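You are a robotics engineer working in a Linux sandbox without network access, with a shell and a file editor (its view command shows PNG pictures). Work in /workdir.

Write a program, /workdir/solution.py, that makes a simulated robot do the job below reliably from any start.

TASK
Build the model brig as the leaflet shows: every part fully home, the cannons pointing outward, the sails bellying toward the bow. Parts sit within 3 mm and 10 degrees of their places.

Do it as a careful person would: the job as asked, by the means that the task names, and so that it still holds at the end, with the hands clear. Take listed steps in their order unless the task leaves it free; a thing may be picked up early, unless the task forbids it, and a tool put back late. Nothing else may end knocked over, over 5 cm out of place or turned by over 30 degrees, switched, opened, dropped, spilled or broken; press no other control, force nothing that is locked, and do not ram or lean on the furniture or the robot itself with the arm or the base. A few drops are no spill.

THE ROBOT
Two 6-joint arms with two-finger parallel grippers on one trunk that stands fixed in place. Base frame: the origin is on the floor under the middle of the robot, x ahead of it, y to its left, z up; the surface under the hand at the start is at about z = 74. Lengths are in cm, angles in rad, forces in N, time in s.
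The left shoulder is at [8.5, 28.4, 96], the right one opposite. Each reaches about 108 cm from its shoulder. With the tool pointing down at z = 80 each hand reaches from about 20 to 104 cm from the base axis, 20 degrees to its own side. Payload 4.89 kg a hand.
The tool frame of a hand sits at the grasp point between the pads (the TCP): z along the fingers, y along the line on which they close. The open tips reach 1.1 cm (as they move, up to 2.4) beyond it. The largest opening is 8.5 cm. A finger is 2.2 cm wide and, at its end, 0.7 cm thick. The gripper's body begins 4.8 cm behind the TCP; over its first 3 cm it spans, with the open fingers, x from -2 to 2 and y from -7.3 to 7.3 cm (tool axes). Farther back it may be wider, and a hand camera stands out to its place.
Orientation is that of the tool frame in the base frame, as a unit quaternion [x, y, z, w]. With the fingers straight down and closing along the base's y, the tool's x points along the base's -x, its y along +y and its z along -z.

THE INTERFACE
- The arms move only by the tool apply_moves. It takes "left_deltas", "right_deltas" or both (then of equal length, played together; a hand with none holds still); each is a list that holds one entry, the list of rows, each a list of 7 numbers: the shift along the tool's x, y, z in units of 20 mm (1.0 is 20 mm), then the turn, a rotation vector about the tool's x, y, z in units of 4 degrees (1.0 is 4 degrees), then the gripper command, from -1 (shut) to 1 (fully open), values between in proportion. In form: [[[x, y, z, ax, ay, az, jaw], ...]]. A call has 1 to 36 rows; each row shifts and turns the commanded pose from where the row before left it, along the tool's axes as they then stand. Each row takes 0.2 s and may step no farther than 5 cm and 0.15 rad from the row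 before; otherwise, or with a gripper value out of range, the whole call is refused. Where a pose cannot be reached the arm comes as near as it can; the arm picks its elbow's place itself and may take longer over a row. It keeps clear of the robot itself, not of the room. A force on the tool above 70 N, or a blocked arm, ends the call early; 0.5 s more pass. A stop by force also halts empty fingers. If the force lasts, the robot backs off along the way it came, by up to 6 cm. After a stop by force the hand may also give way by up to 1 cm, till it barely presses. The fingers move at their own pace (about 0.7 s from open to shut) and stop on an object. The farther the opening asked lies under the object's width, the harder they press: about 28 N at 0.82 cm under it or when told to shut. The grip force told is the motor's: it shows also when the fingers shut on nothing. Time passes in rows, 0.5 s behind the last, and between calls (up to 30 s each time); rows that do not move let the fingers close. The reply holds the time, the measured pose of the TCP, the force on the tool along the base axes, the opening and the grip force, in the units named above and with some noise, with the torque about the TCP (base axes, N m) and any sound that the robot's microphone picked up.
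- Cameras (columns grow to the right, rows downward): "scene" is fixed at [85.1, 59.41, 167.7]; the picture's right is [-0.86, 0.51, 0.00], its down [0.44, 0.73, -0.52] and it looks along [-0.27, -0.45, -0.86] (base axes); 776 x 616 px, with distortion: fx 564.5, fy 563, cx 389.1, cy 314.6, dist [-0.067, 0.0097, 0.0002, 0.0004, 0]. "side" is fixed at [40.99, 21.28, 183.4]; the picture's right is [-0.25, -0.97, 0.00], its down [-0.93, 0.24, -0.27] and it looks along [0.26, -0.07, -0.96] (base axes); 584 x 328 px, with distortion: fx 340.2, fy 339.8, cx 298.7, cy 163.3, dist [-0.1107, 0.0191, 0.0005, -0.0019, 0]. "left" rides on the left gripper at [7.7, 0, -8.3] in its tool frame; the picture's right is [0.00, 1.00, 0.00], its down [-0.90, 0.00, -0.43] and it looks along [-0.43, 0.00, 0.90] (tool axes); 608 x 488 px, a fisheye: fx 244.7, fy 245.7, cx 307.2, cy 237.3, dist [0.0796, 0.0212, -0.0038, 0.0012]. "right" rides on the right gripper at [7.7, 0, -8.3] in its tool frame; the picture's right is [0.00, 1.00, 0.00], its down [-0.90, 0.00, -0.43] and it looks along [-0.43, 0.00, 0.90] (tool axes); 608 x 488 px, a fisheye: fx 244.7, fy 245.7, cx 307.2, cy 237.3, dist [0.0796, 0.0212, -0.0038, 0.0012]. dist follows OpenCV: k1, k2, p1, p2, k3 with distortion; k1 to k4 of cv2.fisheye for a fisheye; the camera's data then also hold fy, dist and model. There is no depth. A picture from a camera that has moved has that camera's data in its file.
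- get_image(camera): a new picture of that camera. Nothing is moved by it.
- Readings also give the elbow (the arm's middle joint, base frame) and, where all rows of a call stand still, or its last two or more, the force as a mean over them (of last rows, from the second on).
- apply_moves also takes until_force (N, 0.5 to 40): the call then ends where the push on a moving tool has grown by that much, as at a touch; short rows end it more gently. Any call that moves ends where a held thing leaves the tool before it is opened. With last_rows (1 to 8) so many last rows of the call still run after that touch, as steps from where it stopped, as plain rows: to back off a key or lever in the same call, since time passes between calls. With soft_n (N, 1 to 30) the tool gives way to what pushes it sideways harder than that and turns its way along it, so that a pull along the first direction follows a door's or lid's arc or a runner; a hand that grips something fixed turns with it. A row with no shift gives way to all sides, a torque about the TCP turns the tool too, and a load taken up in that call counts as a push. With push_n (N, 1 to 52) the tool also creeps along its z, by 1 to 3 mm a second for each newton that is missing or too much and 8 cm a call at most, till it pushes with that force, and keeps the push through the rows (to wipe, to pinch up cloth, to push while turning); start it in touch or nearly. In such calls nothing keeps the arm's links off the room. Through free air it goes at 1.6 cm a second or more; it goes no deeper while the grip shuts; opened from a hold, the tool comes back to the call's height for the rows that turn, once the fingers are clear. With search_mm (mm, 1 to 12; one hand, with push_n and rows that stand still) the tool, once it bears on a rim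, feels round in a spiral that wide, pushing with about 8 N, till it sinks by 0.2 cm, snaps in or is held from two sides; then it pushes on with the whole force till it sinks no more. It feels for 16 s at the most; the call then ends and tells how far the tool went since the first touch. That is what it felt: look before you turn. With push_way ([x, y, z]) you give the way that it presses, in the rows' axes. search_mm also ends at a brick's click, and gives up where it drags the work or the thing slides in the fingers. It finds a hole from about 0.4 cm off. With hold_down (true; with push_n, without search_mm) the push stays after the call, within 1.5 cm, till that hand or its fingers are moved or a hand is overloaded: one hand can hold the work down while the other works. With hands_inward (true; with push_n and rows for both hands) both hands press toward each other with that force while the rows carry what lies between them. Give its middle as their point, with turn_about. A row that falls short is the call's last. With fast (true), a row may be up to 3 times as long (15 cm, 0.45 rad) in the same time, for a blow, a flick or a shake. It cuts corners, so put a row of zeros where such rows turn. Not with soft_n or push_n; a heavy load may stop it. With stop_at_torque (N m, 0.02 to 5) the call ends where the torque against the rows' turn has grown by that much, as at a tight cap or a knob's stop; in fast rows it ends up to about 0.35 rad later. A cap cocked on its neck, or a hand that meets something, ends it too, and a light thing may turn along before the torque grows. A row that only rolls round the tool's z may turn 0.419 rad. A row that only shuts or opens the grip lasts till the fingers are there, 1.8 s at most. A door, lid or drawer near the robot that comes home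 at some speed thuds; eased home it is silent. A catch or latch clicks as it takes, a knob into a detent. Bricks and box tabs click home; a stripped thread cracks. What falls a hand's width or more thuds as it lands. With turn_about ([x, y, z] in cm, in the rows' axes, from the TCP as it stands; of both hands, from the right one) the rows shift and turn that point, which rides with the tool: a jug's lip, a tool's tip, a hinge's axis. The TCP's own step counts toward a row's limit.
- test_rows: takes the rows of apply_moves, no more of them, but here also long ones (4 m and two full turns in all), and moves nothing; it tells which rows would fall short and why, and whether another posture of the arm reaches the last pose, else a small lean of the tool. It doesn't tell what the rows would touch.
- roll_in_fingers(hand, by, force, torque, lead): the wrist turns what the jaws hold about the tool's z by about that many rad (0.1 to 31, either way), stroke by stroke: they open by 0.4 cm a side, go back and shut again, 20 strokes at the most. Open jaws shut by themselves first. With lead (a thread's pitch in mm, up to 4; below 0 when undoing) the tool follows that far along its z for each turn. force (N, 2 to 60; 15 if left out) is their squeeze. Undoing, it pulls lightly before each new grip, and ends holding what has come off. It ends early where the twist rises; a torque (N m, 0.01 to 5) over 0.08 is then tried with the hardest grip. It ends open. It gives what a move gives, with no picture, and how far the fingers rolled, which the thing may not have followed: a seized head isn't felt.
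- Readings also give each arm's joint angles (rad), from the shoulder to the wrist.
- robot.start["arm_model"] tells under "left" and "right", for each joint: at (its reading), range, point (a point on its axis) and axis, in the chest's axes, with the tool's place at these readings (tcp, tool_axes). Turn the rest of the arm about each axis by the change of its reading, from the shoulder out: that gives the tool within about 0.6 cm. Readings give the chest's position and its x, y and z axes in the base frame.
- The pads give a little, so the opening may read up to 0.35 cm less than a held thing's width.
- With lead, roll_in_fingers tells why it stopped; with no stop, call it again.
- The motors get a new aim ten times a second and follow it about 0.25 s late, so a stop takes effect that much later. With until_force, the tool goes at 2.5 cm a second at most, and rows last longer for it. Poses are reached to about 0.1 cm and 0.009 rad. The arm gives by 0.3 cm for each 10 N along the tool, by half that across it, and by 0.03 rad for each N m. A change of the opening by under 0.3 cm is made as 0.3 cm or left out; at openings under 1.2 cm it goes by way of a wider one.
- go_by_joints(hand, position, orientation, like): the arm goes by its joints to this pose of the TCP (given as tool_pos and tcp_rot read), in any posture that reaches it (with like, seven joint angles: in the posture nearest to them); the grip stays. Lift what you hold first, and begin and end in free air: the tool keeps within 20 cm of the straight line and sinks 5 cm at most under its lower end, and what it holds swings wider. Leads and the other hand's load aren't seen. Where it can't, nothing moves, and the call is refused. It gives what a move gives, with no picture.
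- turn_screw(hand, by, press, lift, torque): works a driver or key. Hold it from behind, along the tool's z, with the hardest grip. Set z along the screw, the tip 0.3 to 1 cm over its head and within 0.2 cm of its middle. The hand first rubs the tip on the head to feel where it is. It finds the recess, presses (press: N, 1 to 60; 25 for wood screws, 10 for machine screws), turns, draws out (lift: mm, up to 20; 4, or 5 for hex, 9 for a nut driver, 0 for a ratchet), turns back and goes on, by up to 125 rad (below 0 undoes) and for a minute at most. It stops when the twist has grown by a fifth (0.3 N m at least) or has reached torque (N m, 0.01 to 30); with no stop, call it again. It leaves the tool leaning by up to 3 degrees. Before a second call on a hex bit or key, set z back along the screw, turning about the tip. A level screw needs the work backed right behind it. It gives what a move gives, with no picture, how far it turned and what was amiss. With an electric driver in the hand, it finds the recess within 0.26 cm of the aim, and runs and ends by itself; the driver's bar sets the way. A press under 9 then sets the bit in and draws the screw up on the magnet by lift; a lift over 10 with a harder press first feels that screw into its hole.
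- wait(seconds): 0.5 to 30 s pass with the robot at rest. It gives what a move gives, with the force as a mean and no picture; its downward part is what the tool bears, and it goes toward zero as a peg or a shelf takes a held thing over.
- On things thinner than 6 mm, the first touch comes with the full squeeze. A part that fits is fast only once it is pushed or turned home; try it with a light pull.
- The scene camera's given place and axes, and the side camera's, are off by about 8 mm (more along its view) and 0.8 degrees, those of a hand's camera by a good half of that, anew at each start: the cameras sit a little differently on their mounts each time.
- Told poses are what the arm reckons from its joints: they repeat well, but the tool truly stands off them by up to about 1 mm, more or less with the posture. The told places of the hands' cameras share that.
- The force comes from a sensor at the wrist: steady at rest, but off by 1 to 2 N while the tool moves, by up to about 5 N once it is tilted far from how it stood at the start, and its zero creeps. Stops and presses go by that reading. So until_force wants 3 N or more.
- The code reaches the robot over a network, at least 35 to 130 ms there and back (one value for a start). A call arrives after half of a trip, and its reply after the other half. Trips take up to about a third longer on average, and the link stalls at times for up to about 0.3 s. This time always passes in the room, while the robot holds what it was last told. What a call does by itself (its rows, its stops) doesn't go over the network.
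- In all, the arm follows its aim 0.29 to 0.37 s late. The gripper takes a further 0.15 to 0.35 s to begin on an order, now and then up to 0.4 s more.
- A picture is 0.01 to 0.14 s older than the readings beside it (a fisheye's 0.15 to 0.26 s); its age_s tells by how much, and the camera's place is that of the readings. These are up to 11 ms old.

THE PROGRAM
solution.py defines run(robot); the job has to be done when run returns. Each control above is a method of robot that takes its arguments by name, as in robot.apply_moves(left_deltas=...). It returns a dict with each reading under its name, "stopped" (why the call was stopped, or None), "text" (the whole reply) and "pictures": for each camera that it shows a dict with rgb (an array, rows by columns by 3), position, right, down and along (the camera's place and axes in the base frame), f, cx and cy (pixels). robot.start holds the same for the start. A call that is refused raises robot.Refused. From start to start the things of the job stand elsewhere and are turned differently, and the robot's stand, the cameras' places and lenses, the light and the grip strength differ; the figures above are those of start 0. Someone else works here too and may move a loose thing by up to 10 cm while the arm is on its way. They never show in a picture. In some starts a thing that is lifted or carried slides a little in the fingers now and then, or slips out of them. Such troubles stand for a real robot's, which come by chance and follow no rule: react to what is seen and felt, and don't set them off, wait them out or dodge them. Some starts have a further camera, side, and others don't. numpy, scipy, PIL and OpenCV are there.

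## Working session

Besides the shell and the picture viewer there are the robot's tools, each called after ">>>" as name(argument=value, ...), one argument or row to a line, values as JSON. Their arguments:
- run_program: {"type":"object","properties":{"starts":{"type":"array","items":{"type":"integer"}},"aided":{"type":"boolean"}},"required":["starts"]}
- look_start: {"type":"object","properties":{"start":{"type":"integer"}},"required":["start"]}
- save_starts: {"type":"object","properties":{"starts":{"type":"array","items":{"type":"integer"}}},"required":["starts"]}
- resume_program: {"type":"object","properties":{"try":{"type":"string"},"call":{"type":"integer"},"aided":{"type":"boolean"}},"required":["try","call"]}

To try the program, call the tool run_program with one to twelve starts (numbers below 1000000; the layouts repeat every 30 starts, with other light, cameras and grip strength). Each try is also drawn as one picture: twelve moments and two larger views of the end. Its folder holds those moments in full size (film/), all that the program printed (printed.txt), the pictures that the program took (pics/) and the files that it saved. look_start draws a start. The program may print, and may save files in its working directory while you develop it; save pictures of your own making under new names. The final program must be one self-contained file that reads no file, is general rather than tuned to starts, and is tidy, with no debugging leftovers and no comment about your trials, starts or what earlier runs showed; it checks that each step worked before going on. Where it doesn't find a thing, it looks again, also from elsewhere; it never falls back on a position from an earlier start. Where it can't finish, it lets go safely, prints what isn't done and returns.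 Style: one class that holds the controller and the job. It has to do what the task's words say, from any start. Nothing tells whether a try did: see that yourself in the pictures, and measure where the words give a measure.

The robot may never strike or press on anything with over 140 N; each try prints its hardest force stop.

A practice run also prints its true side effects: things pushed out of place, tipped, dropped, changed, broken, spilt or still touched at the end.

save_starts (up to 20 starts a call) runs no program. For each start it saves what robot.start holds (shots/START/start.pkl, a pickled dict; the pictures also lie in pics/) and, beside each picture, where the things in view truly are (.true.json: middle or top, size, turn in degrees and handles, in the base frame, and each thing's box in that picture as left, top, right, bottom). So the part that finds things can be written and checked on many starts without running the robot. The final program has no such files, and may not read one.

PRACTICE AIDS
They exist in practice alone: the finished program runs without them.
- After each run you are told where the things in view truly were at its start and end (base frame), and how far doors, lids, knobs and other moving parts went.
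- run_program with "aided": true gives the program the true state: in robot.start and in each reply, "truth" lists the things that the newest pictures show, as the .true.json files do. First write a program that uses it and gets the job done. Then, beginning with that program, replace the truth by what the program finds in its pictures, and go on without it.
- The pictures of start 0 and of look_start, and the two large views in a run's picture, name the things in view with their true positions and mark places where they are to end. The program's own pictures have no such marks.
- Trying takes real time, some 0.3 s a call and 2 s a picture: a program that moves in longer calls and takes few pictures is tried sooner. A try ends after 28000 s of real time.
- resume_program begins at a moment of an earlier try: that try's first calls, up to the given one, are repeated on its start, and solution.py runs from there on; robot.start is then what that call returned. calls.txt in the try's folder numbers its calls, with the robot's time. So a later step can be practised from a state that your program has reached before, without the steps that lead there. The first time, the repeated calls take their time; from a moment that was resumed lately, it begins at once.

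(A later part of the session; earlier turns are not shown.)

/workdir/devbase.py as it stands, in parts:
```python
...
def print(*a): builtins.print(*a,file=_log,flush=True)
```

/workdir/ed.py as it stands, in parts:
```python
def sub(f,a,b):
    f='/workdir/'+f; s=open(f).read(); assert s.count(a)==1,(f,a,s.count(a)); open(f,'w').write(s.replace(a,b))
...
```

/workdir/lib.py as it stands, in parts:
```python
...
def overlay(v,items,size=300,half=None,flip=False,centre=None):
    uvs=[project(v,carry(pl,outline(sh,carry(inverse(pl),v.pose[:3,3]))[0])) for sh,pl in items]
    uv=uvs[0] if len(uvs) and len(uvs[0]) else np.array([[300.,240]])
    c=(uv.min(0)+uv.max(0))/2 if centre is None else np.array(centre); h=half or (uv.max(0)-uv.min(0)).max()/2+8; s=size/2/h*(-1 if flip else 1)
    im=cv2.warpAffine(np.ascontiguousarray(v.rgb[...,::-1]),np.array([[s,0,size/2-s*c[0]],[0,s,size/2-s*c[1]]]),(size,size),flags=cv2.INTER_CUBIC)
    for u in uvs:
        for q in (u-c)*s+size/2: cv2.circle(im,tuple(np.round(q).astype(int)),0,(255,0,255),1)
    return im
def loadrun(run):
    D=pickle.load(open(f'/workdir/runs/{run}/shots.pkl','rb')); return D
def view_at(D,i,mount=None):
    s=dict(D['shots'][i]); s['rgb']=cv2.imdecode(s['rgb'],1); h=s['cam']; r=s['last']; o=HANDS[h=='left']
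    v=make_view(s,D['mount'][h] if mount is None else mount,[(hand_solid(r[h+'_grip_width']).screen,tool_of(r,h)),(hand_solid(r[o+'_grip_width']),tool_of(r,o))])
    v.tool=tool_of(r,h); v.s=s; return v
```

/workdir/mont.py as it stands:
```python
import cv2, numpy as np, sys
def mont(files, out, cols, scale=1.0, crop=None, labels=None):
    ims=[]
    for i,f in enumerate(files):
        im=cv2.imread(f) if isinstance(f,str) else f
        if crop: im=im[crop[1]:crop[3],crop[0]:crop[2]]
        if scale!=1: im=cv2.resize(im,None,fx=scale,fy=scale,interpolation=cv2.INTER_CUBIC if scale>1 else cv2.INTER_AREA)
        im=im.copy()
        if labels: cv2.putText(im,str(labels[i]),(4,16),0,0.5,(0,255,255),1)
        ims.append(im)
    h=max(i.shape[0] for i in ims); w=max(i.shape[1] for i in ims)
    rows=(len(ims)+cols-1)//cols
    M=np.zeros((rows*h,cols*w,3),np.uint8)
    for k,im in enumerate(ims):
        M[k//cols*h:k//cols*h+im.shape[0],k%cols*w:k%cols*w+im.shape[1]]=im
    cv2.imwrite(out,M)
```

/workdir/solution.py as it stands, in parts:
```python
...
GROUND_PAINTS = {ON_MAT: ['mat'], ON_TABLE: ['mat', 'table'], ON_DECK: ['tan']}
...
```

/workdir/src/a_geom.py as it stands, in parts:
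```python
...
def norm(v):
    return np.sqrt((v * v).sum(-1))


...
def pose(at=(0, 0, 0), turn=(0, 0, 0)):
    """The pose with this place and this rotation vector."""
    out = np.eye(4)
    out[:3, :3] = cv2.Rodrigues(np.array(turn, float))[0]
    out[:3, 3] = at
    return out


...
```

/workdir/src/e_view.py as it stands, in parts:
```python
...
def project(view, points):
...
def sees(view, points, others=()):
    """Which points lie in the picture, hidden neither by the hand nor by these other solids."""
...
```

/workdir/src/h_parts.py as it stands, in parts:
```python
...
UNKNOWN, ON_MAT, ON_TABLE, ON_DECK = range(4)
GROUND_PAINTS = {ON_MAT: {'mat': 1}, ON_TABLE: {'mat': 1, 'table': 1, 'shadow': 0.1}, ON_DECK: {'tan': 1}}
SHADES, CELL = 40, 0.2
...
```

```bash
cd /workdir && cat src/q_do.py; cat det.sh; cat t8.py; cat t29.py; cat t24.py; cat devlib.py
```

```text
    # ---- handling a part

    def approach(self, plan):
        """Goes to just above a part. Tells whether it and its neighbours still lie as they did."""
        thing, was = plan.thing, plan.thing.place
        if not self.travel(plan.hand, was @ plan.tool @ pose(-6 * Z), plan.opening):
            return False
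        view = self.snap(plan.hand)
        gone = self.forget_gone([view])
        if gone:
            self.rescan(gone[0])
            return False
        others = self.solids(thing)
        place, share = fit_part(thing, [view], others)
        if share > 0.25 and not thing.upright:
            place = fit_part(thing, [view] + thing.views, others)[0]
        self.note('approach', share, inverse(was) @ place)
        thing.sure = share > 0.25 and norm(place[:3, 3] - was[:3, 3]) < 0.8 and angle_between(place, was) < 12
        if thing.sure:
            self.relocate(thing, place)
        return thing.sure

    def grasp(self, plan):
        """Takes up a part from just above it. Tells whether it is in the hand."""
        thing, hand = plan.thing, plan.hand
        tool, thing.sure = thing.place @ plan.tool, False
        self.move(hand, tool @ pose(-2.5 * Z))
        if self.move(hand, tool, 0.5, until_force=8) and norm(self.tool(hand)[:3, 3] - tool[:3, 3]) < 0.4:
            self.set_jaw(hand, 0)
            if abs(self.width(hand) - plan.width + 0.1) < 0.4:
                grip, meant = inverse(self.tool(hand)) @ thing.place, inverse(plan.tool)
                grip = swing(grip[:3, :3] @ meant[1, :3], Y) @ pose(-tip_of(plan.width) * Z) @ grip
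                thing.grip = pose((0, meant[1, 3] - grip[1, 3], tip_of(plan.width))) @ grip
                thing.width, self.load[hand] = self.width(hand), thing
                self.remove(thing)
                self.move(hand, nudged(self.tool(hand), (thing.kind.depth + 0.8 if thing.rest.stand else 2) * Z), 0.6)
                return True
            self.set_jaw(hand, plan.opening)
        self.move(hand, self.tool(hand) @ pose(-6 * Z))
        return False

    def holds(self, hand):
        """Whether the hand's load is still between its fingers as it was."""
        return abs(self.width(hand) - self.load[hand].width) < 0.25

    def is_empty(self, hand):
        """Whether the fingers shut on nothing."""
        self.set_jaw(hand, 0)
        return self.width(hand) < 0.15

    def refit_load(self, hand, view):
        """Fits the held part to the hand's picture; it may have slid or tipped in the fingers."""
        thing, tool, fits = self.load[hand], self.tool(hand), []
        pads = carry(tool, 1.5 * Z)
        for slip in itertools.product((0, -0.25, 0.25), (0, 0.3, 0.6), (0, -4, 4, -8, 8)):
            aside, down, tip = slip
            guess = nudged(tool @ thing.grip, aside * tool[:3, 0] - down * Z, np.radians(tip) * tool[:3, 1], pads)
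            stiffness = springs((0.1, 0.04, 0.1 if down else 0.02), (0.4, 2 if tip else 1, 1), tool)
            place, share = fit_edges(thing.shape, guess, [view], stiffness, about=pads)
            fits.append(Record(place=place, merit=share - 0.07 * any(slip) - 0.04 * np.count_nonzero(slip)))
        thing.grip = inverse(tool) @ max(fits, key=lambda fit: fit.merit).place
        self.note('load', fits[0].merit, max(fit.merit for fit in fits))

    def sight_seat(self, seat, view, hand):
        """Where this hand's picture shows a seat, by the deck or by the mast under it; None if it does not."""
        load, hull = self.load[hand], self.hull.place
        others = self.solids(self.hull, *[other.part for other in seat.under]) + [(load.shape, self.tool(hand) @ load.grip)]
        if not seat.under:
            return self.seat_place(seat) if self.sight_deck(view, self.seat_place(seat)[:3, 3], others) else None
        rig = make_shape([(carry(other.offset, corners), paint)
                          for other in seat.under for corners, paint in other.kind.shape.pieces], 0.3)
        fits = []
        for shift in 0.2 * np.array([0 * X, X, -X, Y, -Y]):
            place, share = fit_edges(rig, nudged(hull, shift), [view], springs((0.2, 0.2, 0.02), [0.02] * 3), others,
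                                     reaches=(5, 3, 2, 1.5))
            fits.append(Record(place=place, merit=share - 0.3 * norm(shift)))
        best = max(fits, key=lambda fit: fit.merit)
        self.note('support', best.merit, (best.place - hull)[:2, 3])
        return best.place @ seat.offset if best.merit > 0.3 else None

    def settle_at(self, hand, goal, up):
        """Comes down on a pose exactly; small steps stick, so a miss is made good from higher up."""
        self.move(hand, goal, 0.5)
        for _ in range(2):
            miss = goal[:3, 3] - self.tool(hand)[:3, 3]
            if norm(miss - (miss @ up) * up) < 0.04 and angle_between(self.tool(hand), goal) < 0.4:
                break
            above = nudged(goal, up)
            self.follow(hand, [above, above] + between(above, goal, 0.5) + [goal])

    def press(self, hand, way, force, **options):
        tool = self.tool(hand)
        self.follow(hand, [tool, tool], push_n=force, push_way=[float(v) for v in way @ tool[:3, :3]], **options)

    def push_home(self, hand, place, search):
        """Lowers the held part into a seat by touch and pushes it home. Tells whether it went all the way."""
        thing, up = self.load[hand], place[:3, 2]

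        def gap():
            return (inverse(place) @ self.tool(hand) @ thing.grip)[2, 3]

        self.move(hand, nudged(self.tool(hand), -(gap() + 0.5) * up), 0.1 + thing.kind.depth / 20, until_force=6)
        self.note('touch', gap())
        if gap() > 0.2 and self.holds(hand):
            self.press(hand, -up, 12, search_mm=search)
            self.note('searched', gap())
        for force, slack in ((15, 0.1), (30, 0.25)):
            if gap() > 0.22 + thing.kind.depth / 4 or not self.holds(hand):
                break
            self.press(hand, -up, force)
            self.press(hand, -up, 2)
            self.note('pushed', force, gap())
            if gap() < slack:
                return True
        return False

    def insert(self, plan):
        """Sets the held part into its seat; each new try looks from higher up and feels wider. Tells whether it is home."""
        thing, hand, depth = plan.thing, plan.hand, plan.seat.kind.depth

        def tool_at(place, height):
            return place @ pose(height * Z) @ plan.variant @ inverse(thing.grip)

        for attempt, search in enumerate((3, 5, 5, 7)):
            if not self.travel(hand, tool_at(self.seat_place(plan.seat), depth + 1.6 + attempt)) or not self.holds(hand):
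                break
            view = self.snap(hand)
            self.refit_load(hand, view)
            place = self.sight_seat(plan.seat, view, hand)
            if place is None and attempt == 0:
                self.refind_ship(hand)
                continue
            place = self.seat_place(plan.seat) if place is None else place
            self.settle_at(hand, tool_at(place, depth + 0.4), place[:3, 2])
            if self.push_home(hand, place, search):
                return True
            self.move(hand, nudged(self.tool(hand), (tool_at(place, depth + 1.6) - self.tool(hand))[2, 3] * Z), 0.5)
            if not self.holds(hand):
                break
        return False

    def release(self, hand, place, opening):
        """Lets the held part go, where it stands at this place, and draws the hand away."""
        thing, self.load[hand] = self.load[hand], None
        thing.place = place
        self.add(thing)
        self.set_jaw(hand, opening)
        self.move(hand, self.tool(hand) @ pose(-6 * Z), 1.5)

    def set_down(self, hand, place, opening):
        """Lays the held part down at a place, by touch."""
        thing = self.load[hand]
        height = 1.5 + thing.kind.depth * bool(thing.rest.stand)
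        if self.travel(hand, nudged(place, height * Z) @ inverse(thing.grip)) and self.holds(hand):
            self.refit_load(hand, self.snap(hand))
            self.move(hand, nudged(place, height * Z) @ inverse(thing.grip))
        if not self.is_empty(hand):
            corners = carry(self.tool(hand) @ thing.grip, thing.shape.corners)
            self.move(hand, nudged(self.tool(hand), (TABLE_TOP - 0.5 - corners[:, 2].min()) * Z), 0.2, until_force=4)
            self.release(hand, self.tool(hand) @ thing.grip, max(opening, self.width(hand) + 0.5))

    def shows(self, thing, views):
        """Whether a fitted part's colours and edges show in these pictures or, failing that, in closer ones."""
        def bear_out(views):
            share = fit_edges(thing.shape, thing.place, views, springs([0.08] * 3, (1, 1, 2)), self.solids(thing))[1]
            self.note('shows', thing.kind.name, share, likeness(thing, views, self.solids()) + 5 * (share - 0.25))
            return likeness(thing, views, self.solids()) + 5 * (share - 0.25) > 0

        return bear_out(views) or bear_out(self.look_round(carry(thing.place, thing.shape.middle), 20, 25))

    def carry_out(self, plan):
        """Takes a part to its seat, or to where it is laid down on the way. Tells whether that worked."""
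        thing, hand = plan.thing, plan.hand
        if not self.approach(plan) or not self.grasp(plan):
            return False
        if plan.seat and self.insert(plan):
            self.release(hand, self.seat_place(plan.seat), plan.release)
            if self.shows(thing, [self.snap(hand)]):
                thing.loose, plan.seat.part = False, thing
            else:
                self.remove(thing)
            return not thing.loose
        if not self.is_empty(hand):
            self.set_down(hand, *((thing.place, plan.opening) if plan.seat else (plan.goal, plan.release)))
        if self.load[hand]:
            self.load[hand], lost = None, self.tool(hand)[:3, 3]
            self.set_jaw(hand, 4)
            self.rescan(lost)
        return not plan.seat

    # ---- the build

    def fill(self, seats):
        """Carries out one step of the leaflet. Tells whether all its seats are filled."""
        kind = seats[0].kind
        for _ in range(7 + 3 * len(seats)):
            free = [seat for seat in seats if seat.part is None]
            if not free:
                break
            for _ in range(2):
                self.search(kind)
                for thing in self.loose(kind):
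                    if not thing.sure:
                        self.examine(thing)
            # The hand can bring a fallen sail to the aft mast only, so the fore mast is rigged first.
            plan = self.next_move(free[:1] if kind.stand else free)
            if not plan:
                break
            tried = plan.hand, plan.thing.place @ plan.tool
            kind.failed = [] if self.carry_out(plan) else kind.failed + [tried]
        return all(seat.part for seat in seats)

    def inspect(self):
        """Looks the finished ship over; a seat whose part does not show counts as empty."""
        views = self.look_round(carry(self.hull.place, 8 * Z), 30, 30)
        for seat in self.seats:
            if not self.shows(seat.part, views):
                seat.part = None

    def build(self):
        try:
            if self.survey() and all(map(self.fill, self.steps)):
                self.inspect()
        except self.robot.Refused as refusal:
            print('The robot refused a move:', refusal)
        for hand in HANDS:
            if self.load[hand]:
                self.set_down(hand, self.load[hand].place, 0)
            self.park(hand)
        undone = [seat.kind.name for seat in self.seats if seat.part is None]
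        print('Not fitted: ' + ', '.join(undone) if undone else 'The brig is built.')
cd /workdir; R=$(ls -d runs/01[2-9]_* runs/02*_* 2>/dev/null | grep -v "015_\|016_\|013_start33" | xargs -n1 basename | while read r; do [ -f runs/$r/shots.pkl ] && echo $r; done | awk -F_ '!s[$2]++')
A=$(echo "$R" | awk 'NR%2'); B=$(echo "$R" | awk 'NR%2==0'); python3 t8.py $A > h1.txt 2>&1 & python3 t8.py $B > h2.txt 2>&1; wait; cat h1.txt h2.txt | cut -c1-200
from devlib import *
import re
kinds=make_kinds(); hs=make_shape(hull_pieces(),0.5); ls=make_shape(leaflet_pieces(),1.2)
wanted=[s.kind for st in make_seats(kinds) for s in st]
for r in sys.argv[1:]:
    D=loadrun(r); L=open(f'runs/{r}/log.txt').read(); m=re.search(r'DISCOVER (\d+) views',L)
    n=int(m[1]) if m else 20; last=int(re.findall(r'picture (\d+)',L[:m.start()])[-1]) if m else 19
    V=[view_at(D,i) for i in range(last+1-n,last+1)]; t=time.process_time()
    w=[p for nm,p,_ in V[-1].s.get('world',[]) if nm=='hull']; hull=w[0] if w else D['hull']
    m=find_mat(V,hull); l,q=find_leaflet(V,m)
    g=bench_ground(m,m[:3,3],MAT_HALF+13); F=find_parts(wanted,V,g,[(hs,hull),(ls,l)]); t=time.process_time()-t
    left=list(F); bad=[]
    for x in all_truth(int(r.split('start')[1])%30):
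        n,p=truth_place(x); c=[f for f in left if f.kind.name==n and norm(carry(f.place,f.shape.middle)[:2]-x['centre'][:2])<1.2]
        if not c: bad.append(f"MISSED {n} {x['centre']} {x['tilt']}"); continue
        f=c[0]; left=[o for o in left if o is not f]; tilt=np.degrees(np.arccos(np.clip(f.place[2,2],-1,1)))
        a=min(angle_between(f.place,p@v) for v in f.kind.variants); d=f.place[:3,3]-p[:3,3]
        if (x['tilt']>5 and abs(tilt-x['tilt'])>8) or (x['tilt']<=5 and (a>6 or norm(d)>0.35)): bad.append(f"{n} tilt {x['tilt']}/{tilt:.0f} ang {a:.0f} d {d.round(2)} sc {f.score:.0f} sh {f.share:.2f} sure {f.sure}")
    print(r,'cpu',round(t,1),'n',len(F),'unsure',sum(not f.sure for f in F),'extra',[(f.kind.name,f.place[:3,3].round().tolist(),float(round(f.place[2,2],2)),round(f.score),float(round(f.share,2))) for f in left],*['\n      '+b for b in bad],flush=True)
import devlib,lib,sys
old=lib.best_of
def spy(rivals,views,charts,ground,others):
    lead=rivals[0]; s0=lead.score; b=old(rivals,views,charts,ground,others)
    print(f'  lead {lead.rest.kind.name} {lead.at[:2].round(0)} {s0:.1f} -> {b.kind.name} up{b.place[2,2]:.2f} {b.place[:2,3].round(1)} sc {b.score:.1f} sh {b.share:.2f}'); return b
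lib.best_of=spy
exec(open('t8.py').read())
# kinematic harness: drop a part of some kind in each rest at random, see whether plan + routes get it seated
from devlib import *
import os
def tilt(p): return round(float(np.degrees(np.arccos(np.clip(-p[2,2],-1,1)))))
class Fake(BrigBuilder):
    def __init__(s):
        super().__init__(Record(start={})); s.tools={h:pose((38,62*k,106))@spin(Z,40*k)@DOWN for h,k in (('left',1),('right',-1))}; s.out=[]
    def note(s,*a): pass
    def tool(s,h): return s.tools[h]
    def width(s,h): return s.jaw[h] if s.jaw[h]>0 else s.w
    def follow(s,h,poses,**o): s.tools[h]=poses[-1]; return True
    def snap(s,h): return None
    def approach(s,p):
        s.w=p.width-0.1; s.p=p
        ok=s.travel(p.hand,p.thing.place@p.tool@pose(-6*Z),p.opening)
        x=p.thing; s.out.append(f"{'S' if p.seat else 'R'}{p.hand[0]} c{p.cost:.1f} w{p.width} t{tilt(x.place@p.tool)}/{tilt(p.goal@p.tool)}"+('' if p.seat else f' ->{p.goal[2,2]:.1f}')+('' if ok else ' NOROUTE-pick'))
        return ok
    def route(s,h,g):
        r=super().route(h,g)
        if not r: s.out.append('NOROUTE')
        return r
    def refit_load(s,h,v): pass
    def sight_seat(s,seat,v,h): return s.seat_place(seat)
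    def push_home(s,h,place,search): s.tools[h]=place@s.p.variant@inverse(s.load[h].grip); return True
    def set_down(s,h,place,opening):
        t=s.load[h]
        if s.travel(h,nudged(place,1.5*Z)@inverse(t.grip)): s.tools[h]=place@inverse(t.grip); s.release(h,place,opening); t.rest=min((r for r in rests_of(t.kind) if not r.stand),key=lambda r:norm(r.place[2,:3]-place[2,:3])); s.relocate(t,jig(place,t.rest))
        else: s.out.append('STUCK'); s.release(h,t.place,opening)
    def examine(s,t): t.sure=True
    def search(s,k): pass
    def shows(s,*a): return True
NOISE=np.random.default_rng(1)
def jig(p,rest): return p if p[2,2]>0.99 else nudged(p,NOISE.normal(size=3)*0.04,np.radians(NOISE.normal(size=3)*1.5)*(1 if 'sail' not in rest.kind.name else 0.2)+np.radians(NOISE.normal()*2.5)*p[:3,1]*('sail' in rest.kind.name),carry(p,rest.centre))
B=Fake(); KINDS=B.kinds
def world(r):
    b=Fake.__new__(Fake); b.__dict__.update(B.__dict__); b.things=[]; b.cloud=None; b.out=[]; b.load=dict.fromkeys(HANDS); b.tools={h:pose((38,62*k,106))@spin(Z,40*k)@DOWN for h,k in (('left',1),('right',-1))}; b.jaw=dict.fromkeys(HANDS,4.)
    for s in b.seats: s.part=None
    for k in b.kinds.values(): k.failed=[]
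    tr=all_truth(int(r)); m=[x for x in tr if x['name']=='thick mast']; x0=m[0]['centre'][0]-6; y0=max(x['centre'][1] for x in m)+33.6
    b.hull.place=pose((x0,y0,DECK_TOP))@spin(Z,-90); b.add(b.hull); b.mat=pose((x0-5,y0-2,MAT_TOP)); b.add(fixture(make_shape(leaflet_pieces(),1.2),pose((x0+15,y0,74))))
    for x in tr:
        n,p=truth_place(x); k=b.kinds[n]
        if x['tilt']>10: continue
        rest=[q for q in rests_of(k) if q.place[2,2]>0.99][-1]
        b.add(Record(kind=k,shape=k.shape,place=p,loose=True,rest=rest,sure=True))
        if k.stand: b.add(fixture(k.stand.shape,p@k.stand.place))
    return b
def scenario(name,ri,seed):
    rng=np.random.default_rng(seed); b=world(rng.integers(30)); k=b.kinds[name]
    for seats in b.steps:
        mine=seats[0].kind is k
        order=sorted(seats,key=lambda s:s.offset[0,3]*(1 if "FORE" in os.environ else -1)) if 'sail' in name else [seats[i] for i in rng.permutation(len(seats))]
        for s in order[:len(seats)-mine]:
            ls=b.loose(s.kind); t=ls[0] if ls else Record(kind=s.kind,shape=s.kind.shape)
            if not ls: b.add(t)
            t.place=b.seat_place(s); t.loose=False; s.part=t
        if mine: break
    ls=b.loose(k); start=ls[0].place[:3,3] if ls else b.mat[:3,3]+(-8,20,0)
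    for t in ls: b.remove(t)
    b.cloud=None; rest=[r for r in rests_of(k) if not r.stand][ri]
    for it in range(2000):
        at=start+rng.uniform(0,1)*(b.hull.place[:3,3]-start)+rng.normal(size=3)*(5+it/20); at[2]=MAT_TOP
        p=pose(at)@spin(Z,rng.uniform(0,360))@rest.place; c=carry(p,k.shape.cloud)
        if over_mat(b.mat,c,0).all() and KDTree(b.obstacles()[:,:2]).query(c[:,:2])[0].min()>(0.1 if seed%4==3 else 2): break
    b.add(Record(kind=k,shape=k.shape,place=jig(p,rest),loose=True,rest=rest,sure=True))
    return b,seats,p
if __name__=='__main__':
    N=int(sys.argv[1]); V='-v' in sys.argv
    for name in [a for a in sys.argv[2:] if a!='-v'] or KINDS:
        for ri,rest in enumerate([r for r in rests_of(KINDS[name]) if not r.stand]):
            res=[]; T=time.process_time()
            for seed in range(N):
                b,seats,p=scenario(name,ri,seed+100*ri); t=time.process_time(); ok=b.fill(seats); t=time.process_time()-t
                res.append(str(sum(o[0] in 'SR' and o[1] in 'lr' for o in b.out)) if ok else 'X')
                if not ok or V or any('NOROUTE' in o for o in b.out): print('    ',seed,'ok' if ok else 'FAIL',(p[:2,3]-b.hull.place[:2,3]).round(0),b.hull.place[:2,3].round(0),' | '.join(b.out[:7]),f'{t:.0f}s')
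            print(name,rest.place[2,:3].round(2),' '.join(res),f'cpu {(time.process_time()-T)/N:.1f}',flush=True)
from lib import *
NAMES={'ship cannon':'cannon','ship boat':'boat','ship helm':'helm','thick mast':'mast'}
def all_truth(k):
    out={}
    for f in glob.glob(f'/workdir/shots/{k}/pics/*.true.json'):
        for x in json.load(open(f))['things']: out[x['name'],tuple(x['centre'])]=x
    return list(out.values())
def truth_place(x):
    n=NAMES.get(x['name'],x['name']); c=x['centre']; z=x['foot_top_z'][0]; p=pose((c[0],c[1],z))@spin(Z,x['yaw'])
    if n=='cannon': p=p@spin(Z,180)@pose((0,-0.75,0))
    if n=='pennant': p=p@pose((-1.3,0,0))
    if 'sail' in n:
        p=p@pose((-0.8,0,0)); p[2,3]=x['foot_top_z'][1]-1.72
    return n,p
def fake_world(b,tr):
    b.mat=Record(place=b.hull.place@pose((1.5,-4.5,-7.3)),half=np.array([44,18.]))
    for x in tr:
        n,p=truth_place(x); k=b.kinds[n]
        if x['tilt']>10: 
            b.add(Record(kind=None,shape=make_shape([(box(5,5,0,3),'red')],0.5),place=p,loose=False)); continue
        b.add(Record(kind=k,shape=k.shape,place=p,loose=True,resting=True))
        if k.stand: b.add(Record(kind=None,shape=k.stand.shape,place=p@k.stand.place,loose=False))
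    b.add(Record(kind=None,shape=make_shape([(box(0.2,70,0,30),'white')],1.0),place=pose(b.hull.place[:3,3]+(15,-5,-8))@spin(Y,30),loose=False))
```

```bash
cd /workdir && cat lib.py && time bash det.sh
```

```text
import glob,pickle,json,time,sys
exec(''.join(open(f).read() for f in sorted(glob.glob('/workdir/src/[a-y]_*.py'))))
from mont import mont
np.set_printoptions(precision=3,suppress=True,linewidth=160)
def load(run): return pickle.load(open(f'/workdir/runs/{run}/shots.pkl','rb'))
def tool_of(r,h):
    p=pose(r[h+'_tool_pos']); p[:3,:3]=Rotation.from_quat(r[h+'_tcp_rot']).as_matrix(); return p
def overlay(v,items,size=300,half=None,flip=False,centre=None):
    uvs=[project(v,carry(pl,outline(sh,carry(inverse(pl),v.pose[:3,3]))[0])) for sh,pl in items]
    uv=uvs[0] if len(uvs) and len(uvs[0]) else np.array([[300.,240]])
    c=(uv.min(0)+uv.max(0))/2 if centre is None else np.array(centre); h=half or (uv.max(0)-uv.min(0)).max()/2+8; s=size/2/h*(-1 if flip else 1)
    im=cv2.warpAffine(np.ascontiguousarray(v.rgb[...,::-1]),np.array([[s,0,size/2-s*c[0]],[0,s,size/2-s*c[1]]]),(size,size),flags=cv2.INTER_CUBIC)
    for u in uvs:
        for q in (u-c)*s+size/2: cv2.circle(im,tuple(np.round(q).astype(int)),0,(255,0,255),1)
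    return im
def loadrun(run):
    D=pickle.load(open(f'/workdir/runs/{run}/shots.pkl','rb')); return D
def view_at(D,i,mount=None):
    s=dict(D['shots'][i]); s['rgb']=cv2.imdecode(s['rgb'],1); h=s['cam']; r=s['last']; o=HANDS[h=='left']
    v=make_view(s,D['mount'][h] if mount is None else mount,[(hand_solid(r[h+'_grip_width']).screen,tool_of(r,h)),(hand_solid(r[o+'_grip_width']),tool_of(r,o))])
    v.tool=tool_of(r,h); v.s=s; return v
012_start33 cpu 30.7 n 17 unsure 4 extra [('pennant', [61.0, -15.0, 75.0], 1.0, 10, 0.54)] 
      pennant tilt 0/76 ang 177 d [-0.01  0.66  0.44] sc 8 sh 0.46 sure False
012_start35 cpu 12.9 n 17 unsure 3 extra [('pennant', [50.0, -40.0, 75.0], 1.0, 9, 0.4)]
012_start42 cpu 12.3 n 17 unsure 5 extra [('cannon', [83.0, 36.0, 74.0], 0.95, 17, 0.48), ('pennant', [51.0, -32.0, 75.0], 1.0, 10, 0.48)] 
      MISSED cannon [83.9, 35.4, 75.4] 21
012_start45 cpu 20.3 n 17 unsure 3 extra [('pennant', [85.0, -39.0, 75.0], 1.0, 11, 0.53)]
012_start50 cpu 15.0 n 17 unsure 6 extra [('pennant', [53.0, -15.0, 75.0], 1.0, 7, 0.43)] 
      cannon tilt 0/9 ang 9 d [0.12 0.22 0.06] sc 13 sh 0.47 sure False
012_start56 cpu 12.5 n 17 unsure 5 extra [('pennant', [53.0, -41.0, 75.0], 1.0, 10, 0.41)]
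014_start37 cpu 13.1 n 17 unsure 4 extra [('pennant', [51.0, -39.0, 75.0], 1.0, 8, 0.55)]
018_start31 cpu 11.5 n 17 unsure 3 extra [('pennant', [57.0, -16.0, 75.0], 1.0, 9, 0.57)]
019_start67 cpu 13.4 n 17 unsure 5 extra [('pennant', [51.0, -39.0, 75.0], 1.0, 7, 0.45)]
019_start74 cpu 11.6 n 17 unsure 3 extra [('pennant', [61.0, -21.0, 75.0], 1.0, 10, 0.45)]
019_start77 cpu 17.0 n 17 unsure 4 extra [('pennant', [81.0, -18.0, 75.0], 1.0, 9, 0.64)]
012_start34 cpu 17.1 n 17 unsure 2 extra [('pennant', [53.0, -25.0, 75.0], 1.0, 9, 0.48)]
012_start36 cpu 11.8 n 17 unsure 2 extra [('pennant', [58.0, -44.0, 75.0], 1.0, 11, 0.55)]
012_start44 cpu 13.1 n 17 unsure 3 extra [('pennant', [61.0, -21.0, 75.0], 1.0, 10, 0.52)]
012_start47 cpu 11.6 n 17 unsure 4 extra [('pennant', [81.0, -18.0, 75.0], 1.0, 10, 0.63)]
012_start53 cpu 12.1 n 16 unsure 3 extra [('pennant', [64.0, -46.0, 75.0], 1.0, 9, 0.4)] 
      MISSED helm [59.6, -52.7, 74.9] 90
012_start58 cpu 11.6 n 17 unsure 5 extra [('pennant', [63.0, -49.0, 75.0], 1.0, 8, 0.57)]
014_start46 cpu 11.6 n 17 unsure 4 extra [('pennant', [92.0, -21.0, 75.0], 1.0, 5, 0.55)]
018_start32 cpu 11.7 n 17 unsure 5 extra [('pennant', [61.0, -41.0, 75.0], 1.0, 10, 0.53)]
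019_start72 cpu 12.7 n 17 unsure 4 extra [('cannon', [83.0, 36.0, 74.0], 0.95, 14, 0.5), ('pennant', [51.0, -32.0, 75.0], 1.0, 10, 0.44)] 
      MISSED cannon [83.9, 35.4, 75.4] 21
019_start76 cpu 15.5 n 17 unsure 3 extra [('pennant', [92.0, -20.0, 75.0], 1.0, 5, 0.54)] 
      topmast tilt 0/0 ang 10 d [-0.04  0.24 -0.04] sc 29 sh 0.42 sure True
019_start80 cpu 12.7 n 17 unsure 6 extra [('pennant', [53.0, -15.0, 75.0], 1.0, 8, 0.4)] 
      cannon tilt 0/9 ang 9 d [-0.12  0.25  0.13] sc 16 sh 0.68 sure False
real	2m43.786s
user	5m16.565s
sys	0m1.004s
```

```bash
cd /workdir && cat > t30.py <<'EOF'
from devlib import *
import re
r,x,y=sys.argv[1],float(sys.argv[2]),float(sys.argv[3])
D=loadrun(r); V=[view_at(D,i) for i in range(min(22,len(D['shots'])))]
p=np.array([x,y,75.])
V=sorted([v for v in V if sees(v,p[None])[0]],key=lambda v:norm(v.pose[:3,3]-p))[:4]
ims=[overlay(v,[],300,half=50,centre=project(v,p[None])[0]) for v in V]
print([round(norm(v.pose[:3,3]-p)) for v in V])
cv2.imwrite('o.png',np.hstack(ims))
EOF
python3 t30.py 012_start53 59.6 -52.7
```

```text
[30, 30, 41, 53]
```

View /workdir/o.png

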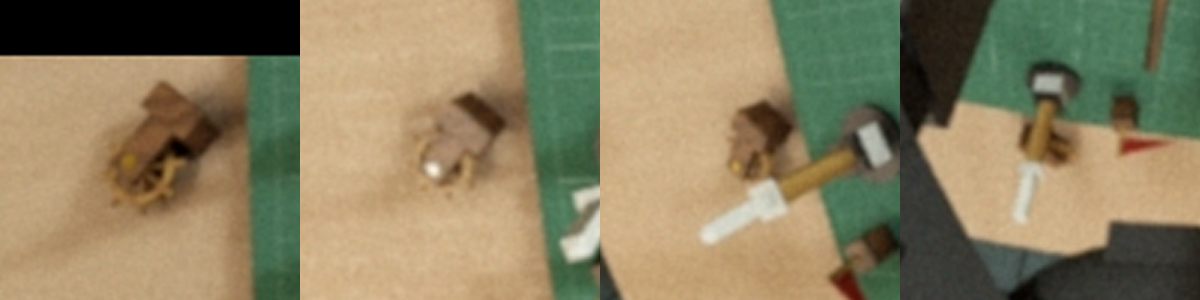

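```bash
cd /workdir && cat > t31.py <<'EOF'
import devlib,lib,sys,os
lib.GROUND_PAINTS[lib.ON_TABLE]['shadow']=float(os.environ['SH'])
exec(open('t29.py').read())
EOF
(SH=0 python3 t31.py 019_start67 | tail -32 > h1.txt &  SH=0 python3 t31.py 012_start53 | tail -12 > h2.txt; wait); cat h1.txt h2.txt; SH=0.1 python3 t31.py 012_start53 | tail -12
```

```text
  lead wide sail [73. 33.] 82.7 -> wide sail up1.00 [73.  34.5] sc 99.8 sh 0.60
  lead wide sail [73. 41.] 69.4 -> wide sail up1.00 [73.1 41.9] sc 90.6 sh 0.57
  lead narrow sail [57. 33.] 66.2 -> narrow sail up1.00 [57.1 34.5] sc 73.7 sh 0.59
  lead narrow sail [57. 41.] 56.8 -> narrow sail up1.00 [57.1 41.9] sc 62.0 sh 0.59
  lead mast [ 76. -27.] 36.5 -> mast up1.00 [ 76. -27.] sc 44.6 sh 0.60
  lead mast [ 76. -34.] 22.4 -> mast up1.00 [ 76. -34.] sc 30.7 sh 0.57
  lead deck house [ 52. -10.] 90.1 -> deck house up1.00 [52.6 -9.6] sc 95.3 sh 0.56
  lead topmast [ 49. -29.] 29.7 -> topmast up1.00 [ 49.5 -28.9] sc 29.4 sh 0.49
  lead topmast [ 55. -36.] 29.0 -> topmast up1.00 [ 54.9 -35.7] sc 28.4 sh 0.51
  lead boat [61.  3.] 24.5 -> boat up1.00 [61.6  2.6] sc 34.0 sh 0.69
  lead helm [ 51. -40.] 18.4 -> helm up-0.39 [ 50.8 -38.8] sc 11.2 sh 0.32
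  lead cannon [55.  2.] 17.7 -> cannon up1.00 [55.7  2.7] sc 19.1 sh 0.40
  lead cannon [61. 14.] 16.8 -> cannon up1.00 [61.3 13.8] sc 20.3 sh 0.62
  lead cannon [53. 17.] 14.5 -> cannon up1.00 [52.8 16.7] sc 14.5 sh 0.45
  lead cannon [48. 28.] 11.6 -> cannon up1.00 [48.3 28.5] sc 12.0 sh 0.59
  lead pennant [ 70. -39.] 9.1 -> pennant up1.00 [ 69.7 -38.6] sc 9.7 sh 0.40
  lead pennant [ 94. -24.] 8.5 -> pennant up-0.01 [ 94.1 -24.2] sc 8.9 sh 0.14
  lead pennant [ 47. -25.] 8.5 -> pennant up-0.03 [ 47.1 -21.4] sc 7.6 sh 0.14
  lead pennant [51. -3.] 8.5 -> pennant up1.00 [51.8 -3.3] sc 7.0 sh 0.33
019_start67 cpu 18.3 n 17 unsure 5 extra [('helm', [51.0, -39.0, 75.0], -0.39, 11, 0.32), ('pennant', [52.0, -3.0, 75.0], 1.0, 7, 0.33)] 
      MISSED helm [51.4, -3.4, 76.8] 0
  lead deck house [ 47. -17.] 92.3 -> deck house up1.00 [ 47.2 -17.5] sc 98.8 sh 0.58
  lead topmast [ 60. -46.] 31.1 -> topmast up1.00 [ 59.8 -45.2] sc 33.4 sh 0.52
  lead topmast [ 76. -32.] 29.3 -> topmast up1.00 [ 76.3 -32.2] sc 29.8 sh 0.48
  lead boat [53. -8.] 21.5 -> boat up1.00 [53.7 -8. ] sc 34.1 sh 0.70
  lead cannon [44. 11.] 17.5 -> cannon up1.00 [44.  10.7] sc 20.5 sh 0.49
  lead cannon [50.  4.] 15.9 -> cannon up1.00 [50.7  4.1] sc 18.9 sh 0.43
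  lead cannon [52. -1.] 15.8 -> cannon up1.00 [51.6 -0.5] sc 16.9 sh 0.46
  lead cannon [44. 18.] 12.7 -> cannon up1.00 [43.2 17.5] sc 18.7 sh 0.47
  lead helm [ 48. -44.] 10.6 -> pennant up1.00 [ 47.8 -42.8] sc 9.8 sh 0.45
  lead pennant [ 64. -46.] 9.5 -> pennant up1.00 [ 64.2 -46.3] sc 9.5 sh 0.40
  lead helm [ 59. -52.] 6.5 -> helm up-0.00 [ 58.3 -51.2] sc 5.4 sh 0.42
012_start53 cpu 13.1 n 17 unsure 4 extra [('pennant', [64.0, -46.0, 75.0], 1.0, 9, 0.4)]
  lead topmast [ 60. -46.] 31.1 -> topmast up1.00 [ 59.8 -45.2] sc 33.4 sh 0.52
  lead topmast [ 76. -32.] 28.8 -> topmast up1.00 [ 76.3 -32.2] sc 29.6 sh 0.48
  lead boat [53. -8.] 21.5 -> boat up1.00 [53.7 -8. ] sc 34.1 sh 0.70
  lead cannon [44. 11.] 17.3 -> cannon up1.00 [44.  10.7] sc 20.3 sh 0.49
  lead cannon [50.  4.] 15.9 -> cannon up1.00 [50.7  4.1] sc 18.9 sh 0.43
  lead cannon [52. -1.] 15.8 -> cannon up1.00 [51.6 -0.5] sc 16.9 sh 0.46
  lead cannon [44. 18.] 12.4 -> cannon up1.00 [43.2 17.5] sc 18.2 sh 0.46
  lead helm [ 48. -44.] 10.6 -> pennant up1.00 [ 47.8 -42.8] sc 9.8 sh 0.45
  lead pennant [ 64. -46.] 9.4 -> pennant up1.00 [ 64.2 -46.3] sc 9.5 sh 0.40
  lead helm [ 59. -51.] 2.6 -> helm up0.12 [ 58.3 -50. ] sc 3.1 sh 0.19
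012_start53 cpu 12.1 n 16 unsure 3 extra [('pennant', [64.0, -46.0, 75.0], 1.0, 9, 0.4)] 
      MISSED helm [59.6, -52.7, 74.9] 90
```

```bash
cd /workdir && python3 t30.py 019_start67 51 -39 && cat ed.py
```

```text
[27, 36, 54, 65]
def sub(f,a,b):
    f='/workdir/'+f; s=open(f).read(); assert s.count(a)==1,(f,a,s.count(a)); open(f,'w').write(s.replace(a,b))
def between(f,a,b,new):
    f='/workdir/'+f; s=open(f).read(); i=s.index(a); j=s.index(b,i) if b else len(s); open(f,'w').write(s[:i]+new+s[j:])
```

View /workdir/o.png

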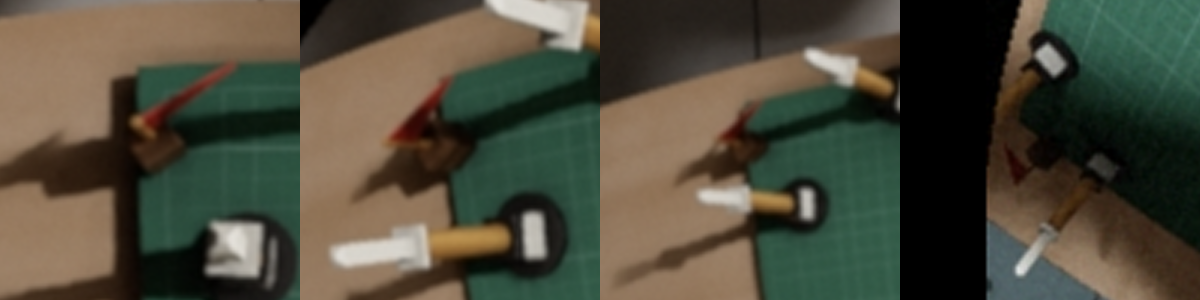

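```bash
cd /workdir && for w in 0.015 0.03 0.05; do echo "== $w"; (SH=$w python3 t31.py 019_start67 | grep -A9 "boat \[" | grep -v cannon > h1.txt &  SH=$w python3 t31.py 012_start53 | tail -3 > h2.txt; wait); cat h1.txt h2.txt; done
```

```text
== 0.015
  lead boat [61.  3.] 24.5 -> boat up1.00 [61.6  2.6] sc 34.0 sh 0.69
  lead helm [ 51. -40.] 15.1 -> helm up0.43 [ 51.3 -41.6] sc 9.7 sh 0.22
  lead helm [51. -3.] 12.1 -> helm up1.00 [51.4 -3.4] sc 16.1 sh 0.35
  lead pennant [ 70. -39.] 8.5 -> pennant up1.00 [ 69.7 -38.6] sc 9.1 sh 0.41
  lead pennant [ 78. -42.] 6.0 -> pennant up-0.07 [ 78.3 -43.5] sc 5.1 sh 0.18
  lead pennant [ 47. -24.] 5.9 -> pennant up0.05 [ 47.9 -21.2] sc 5.3 sh 0.16
  lead pennant [ 64. -46.] 9.5 -> pennant up1.00 [ 64.2 -46.3] sc 9.5 sh 0.40
  lead helm [ 59. -51.] 4.2 -> helm up-0.00 [ 58.3 -51.2] sc 4.6 sh 0.42
012_start53 cpu 12.4 n 17 unsure 4 extra [('pennant', [64.0, -46.0, 75.0], 1.0, 9, 0.4)]
== 0.03
  lead boat [61.  3.] 24.5 -> boat up1.00 [61.6  2.6] sc 34.0 sh 0.69
  lead helm [ 51. -40.] 13.4 -> pennant up1.00 [ 50.9 -38.6] sc 8.5 sh 0.43
  lead helm [51. -3.] 12.1 -> helm up1.00 [51.4 -3.4] sc 16.1 sh 0.35
  lead pennant [ 70. -39.] 8.1 -> pennant up1.00 [ 69.7 -38.6] sc 8.7 sh 0.41
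019_start67 cpu 15.2 n 17 unsure 5 extra [('pennant', [51.0, -39.0, 75.0], 1.0, 9, 0.43)]
  lead pennant [ 64. -46.] 9.5 -> pennant up1.00 [ 64.2 -46.3] sc 9.5 sh 0.40
  lead helm [ 59. -51.] 3.9 -> helm up-0.00 [ 58.3 -51.2] sc 4.1 sh 0.42
012_start53 cpu 12.3 n 17 unsure 4 extra [('pennant', [64.0, -46.0, 75.0], 1.0, 9, 0.4)]
== 0.05
  lead boat [61.  3.] 24.5 -> boat up1.00 [61.6  2.6] sc 34.0 sh 0.69
  lead helm [51. -3.] 12.1 -> helm up1.00 [51.4 -3.4] sc 16.1 sh 0.35
  lead pennant [ 70. -39.] 7.8 -> pennant up1.00 [ 69.7 -38.6] sc 8.4 sh 0.41
  lead pennant [ 51. -39.] 7.3 -> pennant up1.00 [ 50.9 -38.6] sc 8.0 sh 0.45
019_start67 cpu 14.8 n 17 unsure 5 extra [('pennant', [51.0, -39.0, 75.0], 1.0, 8, 0.45)]
  lead pennant [ 64. -46.] 9.5 -> pennant up1.00 [ 64.2 -46.3] sc 9.5 sh 0.40
  lead helm [ 59. -51.] 3.5 -> helm up-0.00 [ 58.3 -51.2] sc 3.7 sh 0.42
012_start53 cpu 12.5 n 17 unsure 4 extra [('pennant', [64.0, -46.0, 75.0], 1.0, 9, 0.4)]
```

```bash
cd /workdir && python3 - <<'EOF'
from ed import *
sub('src/h_parts.py',"'shadow': 0.1}","'shadow': 0.04}")
EOF
grep -n -B22 -A3 "FAILED cannon\|FAILED topmast" runs/019_start76/log.txt | cut -c1-220 | tail -70
```

```text
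131-rims 285 0.882 [-0.03  0.    0.01  0.    0.    0.  ]
132-  [89] t=160 l 4  [83.08  9.58 85.73] F [-0.4, -0.1, 0.2] w 1.6 
133-  [90] t=162 l 6  [82.95  9.61 85.71] F [-0.2, 0.2, 0.1] w 1.6 
134-  [91] t=164 l 6  [83.05  9.58 85.72] F [-0.1, -0.6, 0.2] w 1.6 
135-  [92] t=167 l 13 {'until_force': 6} [83.02  9.58 84.8 ] F [-0.3, -0.1, 1.5] w 1.6 stopped in row 12 (left hand): the force on the tool changed by as much as was asked; the commanded pose now lies on the row's line, 
136-touch -0.009
137-  [93] t=168 l 2 {'push_n': 15} [83.02  9.56 84.79] F [-3.8, 0.6, 15.2] w 1.6 
138-  [94] t=169 l 2 {'push_n': 2} [83.04  9.57 84.8 ] F [-0.6, -0.1, 2.9] w 1.6 
139-pushed 15 -0.009
140-  [95] t=171 l 1  [83.02  9.57 84.66] F [0.2, 0.0, 0.2] w 2.48 
141-  [96] t=172 l 6  [83.01  9.59 90.63] F [-0.3, -0.1, 0.0] w 2.48 
142-  [97] picture 30 left
143-shows cannon 0.48 4.418
144-===== cannon SEAT [69.25 10.07 74.8 ] [  0.   -0.  147.3] left cost 1.347 w 1.6 2.4 2.5 tool [0.   0.   3.65] [ 127.3 -127.3    0. ] cpu 16.274
145-  [98] t=178 l 23  [69.22 10.03 84.44] F [-0.1, 0.0, 0.1] w 2.48 
146-  [99] picture 31 left
147-approach 0.594 [-0.06 -0.03  0.  ] [ 0.  -0.  -0.8]
148-  [100] t=180 l 3  [69.3  10.1  81.01] F [-0.3, -0.5, 0.3] w 2.48 
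149-  [101] t=182 l 7 {'until_force': 8} [69.41 10.07 78.4 ] F [0.3, -0.2, 0.7] w 2.48 
150-  [102] t=183 l 1  [69.41 10.07 78.41] F [0.2, -0.4, 0.9] w 0.0 
151-  [103] t=185 l 1  [69.41 10.07 78.41] F [0.2, -0.2, 0.6] w 2.39 
152-  [104] t=186 l 5  [69.38 10.07 84.4 ] F [-0.1, 0.0, -0.2] w 2.39 
153:FAILED cannon
154-EXAMINE
155-  [105] t=190 l 12  [69.49  9.81 89.41] F [0.6, 1.1, -0.8] w 2.39 
156-  [106] picture 32 left
--
460-  [312] t=581 l 5  [80.03 13.92 95.24] F [-0.4, -0.5, -0.1] w 1.64 
461-  [313] t=585 l 17 {'until_force': 6} [80.1  13.88 91.72] F [-0.4, -0.3, 1.5] w 1.64 stopped in row 17 (left hand): the force on the tool changed by as much as was asked; the commanded pose now lies on the row's line
462-touch -0.018
463-  [314] t=586 l 2 {'push_n': 15} [80.11 13.91 91.7 ] F [-1.9, 0.4, 13.6] w 1.64 
464-  [315] t=588 l 2 {'push_n': 2} [80.11 13.91 91.71] F [-0.7, -0.7, 3.5] w 1.64 
465-pushed 15 -0.028
466-  [316] t=589 l 1  [80.08 13.89 91.6 ] F [-0.1, -0.5, 0.2] w 2.6 
467-  [317] t=591 l 5  [80.09 13.92 97.6 ] F [-0.6, -1.1, 0.2] w 2.6 
468-  [318] picture 81 left
469-shows wide sail 0.35 0.112
470-EXAMINE
471-  [319] t=595 l 16  [ 84.73 -23.8   94.07] F [0.4, 0.0, -0.9] w 2.6 
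472-  [320] picture 82 left
473-  [321] t=597 l 6  [ 80.81 -28.59  94.06] F [0.6, 0.2, -1.6] w 2.6 
474-  [322] picture 83 left
475-DISCOVER 2 views, missing ['topmast'] cpu 33.731
476-   found topmast [ 91.65 -33.63  74.77] [ 0.   0.  87.7] up 1.00 sc 21 sh 0.63 UNSURE
477-===== topmast SEAT [ 64.76 -34.66  74.76] [  0.1  -0.  125.4] right cost 0.482 w 0.6 2.2 1.5 tool [0.   0.4  9.34] [119.3 119.3 -15.7] cpu 34.353
478-  [323] t=604 l 25  [ 38.24  62.15 105.99] F [-0.1, -0.5, 0.0] w 2.6 
479-  [324] t=607 r 12  [ 63.16 -35.8   89.86] F [-0.7, -0.3, -0.1] w 2.16 
480-  [325] picture 84 right
481-approach 0.512 [-0.06  0.05 -0.  ] [ 0.   0.  12.4]
482:FAILED topmast
483-EXAMINE
484-  [326] t=611 r 14  [ 64.95 -34.99  90.78] F [0.8, -0.1, -2.0] w 2.16 
485-  [327] picture 85 right
```

```bash
cd /workdir && for r in 019_start74 019_start77 019_start80; do python3 sumlog.py $r | cut -c1-200 | grep -i "topmast\|mast\|pennant"; done
```

```text
t299 mast S r c0.1 w0.8: A0.53 L0.54[-0.04 -0.05 -0.01] R60/0.85 t1.87 s-0.09 p15:-0.10 H1.3
t438 topmast S l c0.1 w0.6: A0.62 L0.58[0.09 -0.01 0.] S0.58 t0.22 s0.18 p15:0.19 p30:0.18 H3.8
t649 pennant R r c1.1 w1.4: A0.58 SET_DOWN L0.41[-0.03 -0. 0.01] EXAMINE F:pennant [52.61 -1.03 75.47] up 0.01 sc 21 sh 0.54 UNSURE
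t694 pennant R l c2.8 w1.4: GONE [array([52.61, -1.03, 75.47])] RESCAN F:pennant [57.03 -6.07 75.51] up -0.00 sc 19 sh 0.61 UNSURE FAILED pennant EXAMINE F:pennant [57.06 -6.08 75.51] up 0.01 sc 19 sh
t726 pennant R r c2.8 w1.4: A0.56 SET_DOWN L0.42[-0.02 -0.05 0.] EXAMINE F:pennant [52.62 0.09 74.78] up 1.00 sc 14 sh 0.50 sure
t549 topmast S r c0.2 w0.6: A0.61 L0.62[0.13 -0.06 0.01] S0.69 t0.25 s0.20 p15:0.21 p30:0.20 H4.7
t637 narrow sail S l c0.6 w1.44: A0.57 L0.32>0.36[0.26 0. 0.06] turn [-0. 7.65 0.] S0.70 t0.13 p15:0.07 H1.3 EXAMINE F:pennant [79.82 -19.05 75.77] up 0.13 sc 8 sh 0.34 UNSURE
t714 pennant R r c0.9 w1.4: A0.21 FAILED pennant EXAMINE F:pennant [80.67 -18.4 74.79] up 1.00 sc 10 sh 0.64 UNSURE
t732 pennant R r c0.3 w1.4: A0.69 SET_DOWN L0.41[0. -0.05 0.] EXAMINE F:pennant [53.92 0.51 74.78] up 1.00 sc 13 sh 0.63 sure
t351 mast S l c0.5 w0.8: A0.56 L0.49[0.13 0.01 -0.03] R144/0.88 t2.02 s0.07 p15:0.06 H1.6
t499 topmast R r c1.8 w0.92: A0.66 SET_DOWN L0.50[-0.16 0.01 -0.02] EXAMINE F:topmast [49.86 -1.47 76.47] up -0.17 sc 36 sh 0.62 UNSURE
t540 topmast R l c0.5 w0.6: A0.77 SET_DOWN L0.49[0.04 0.07 -0.] EXAMINE F:topmast [49.74 -1.48 76.45] up -0.16 sc 37 sh 0.65 UNSURE
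t575 topmast R l c2.6 w0.6: A0.68 SET_DOWN L0.40[0.04 0.09 -0.09] EXAMINE F:topmast [47.5 -0.75 74.73] up 1.00 sc 43 sh 0.60 sure
```

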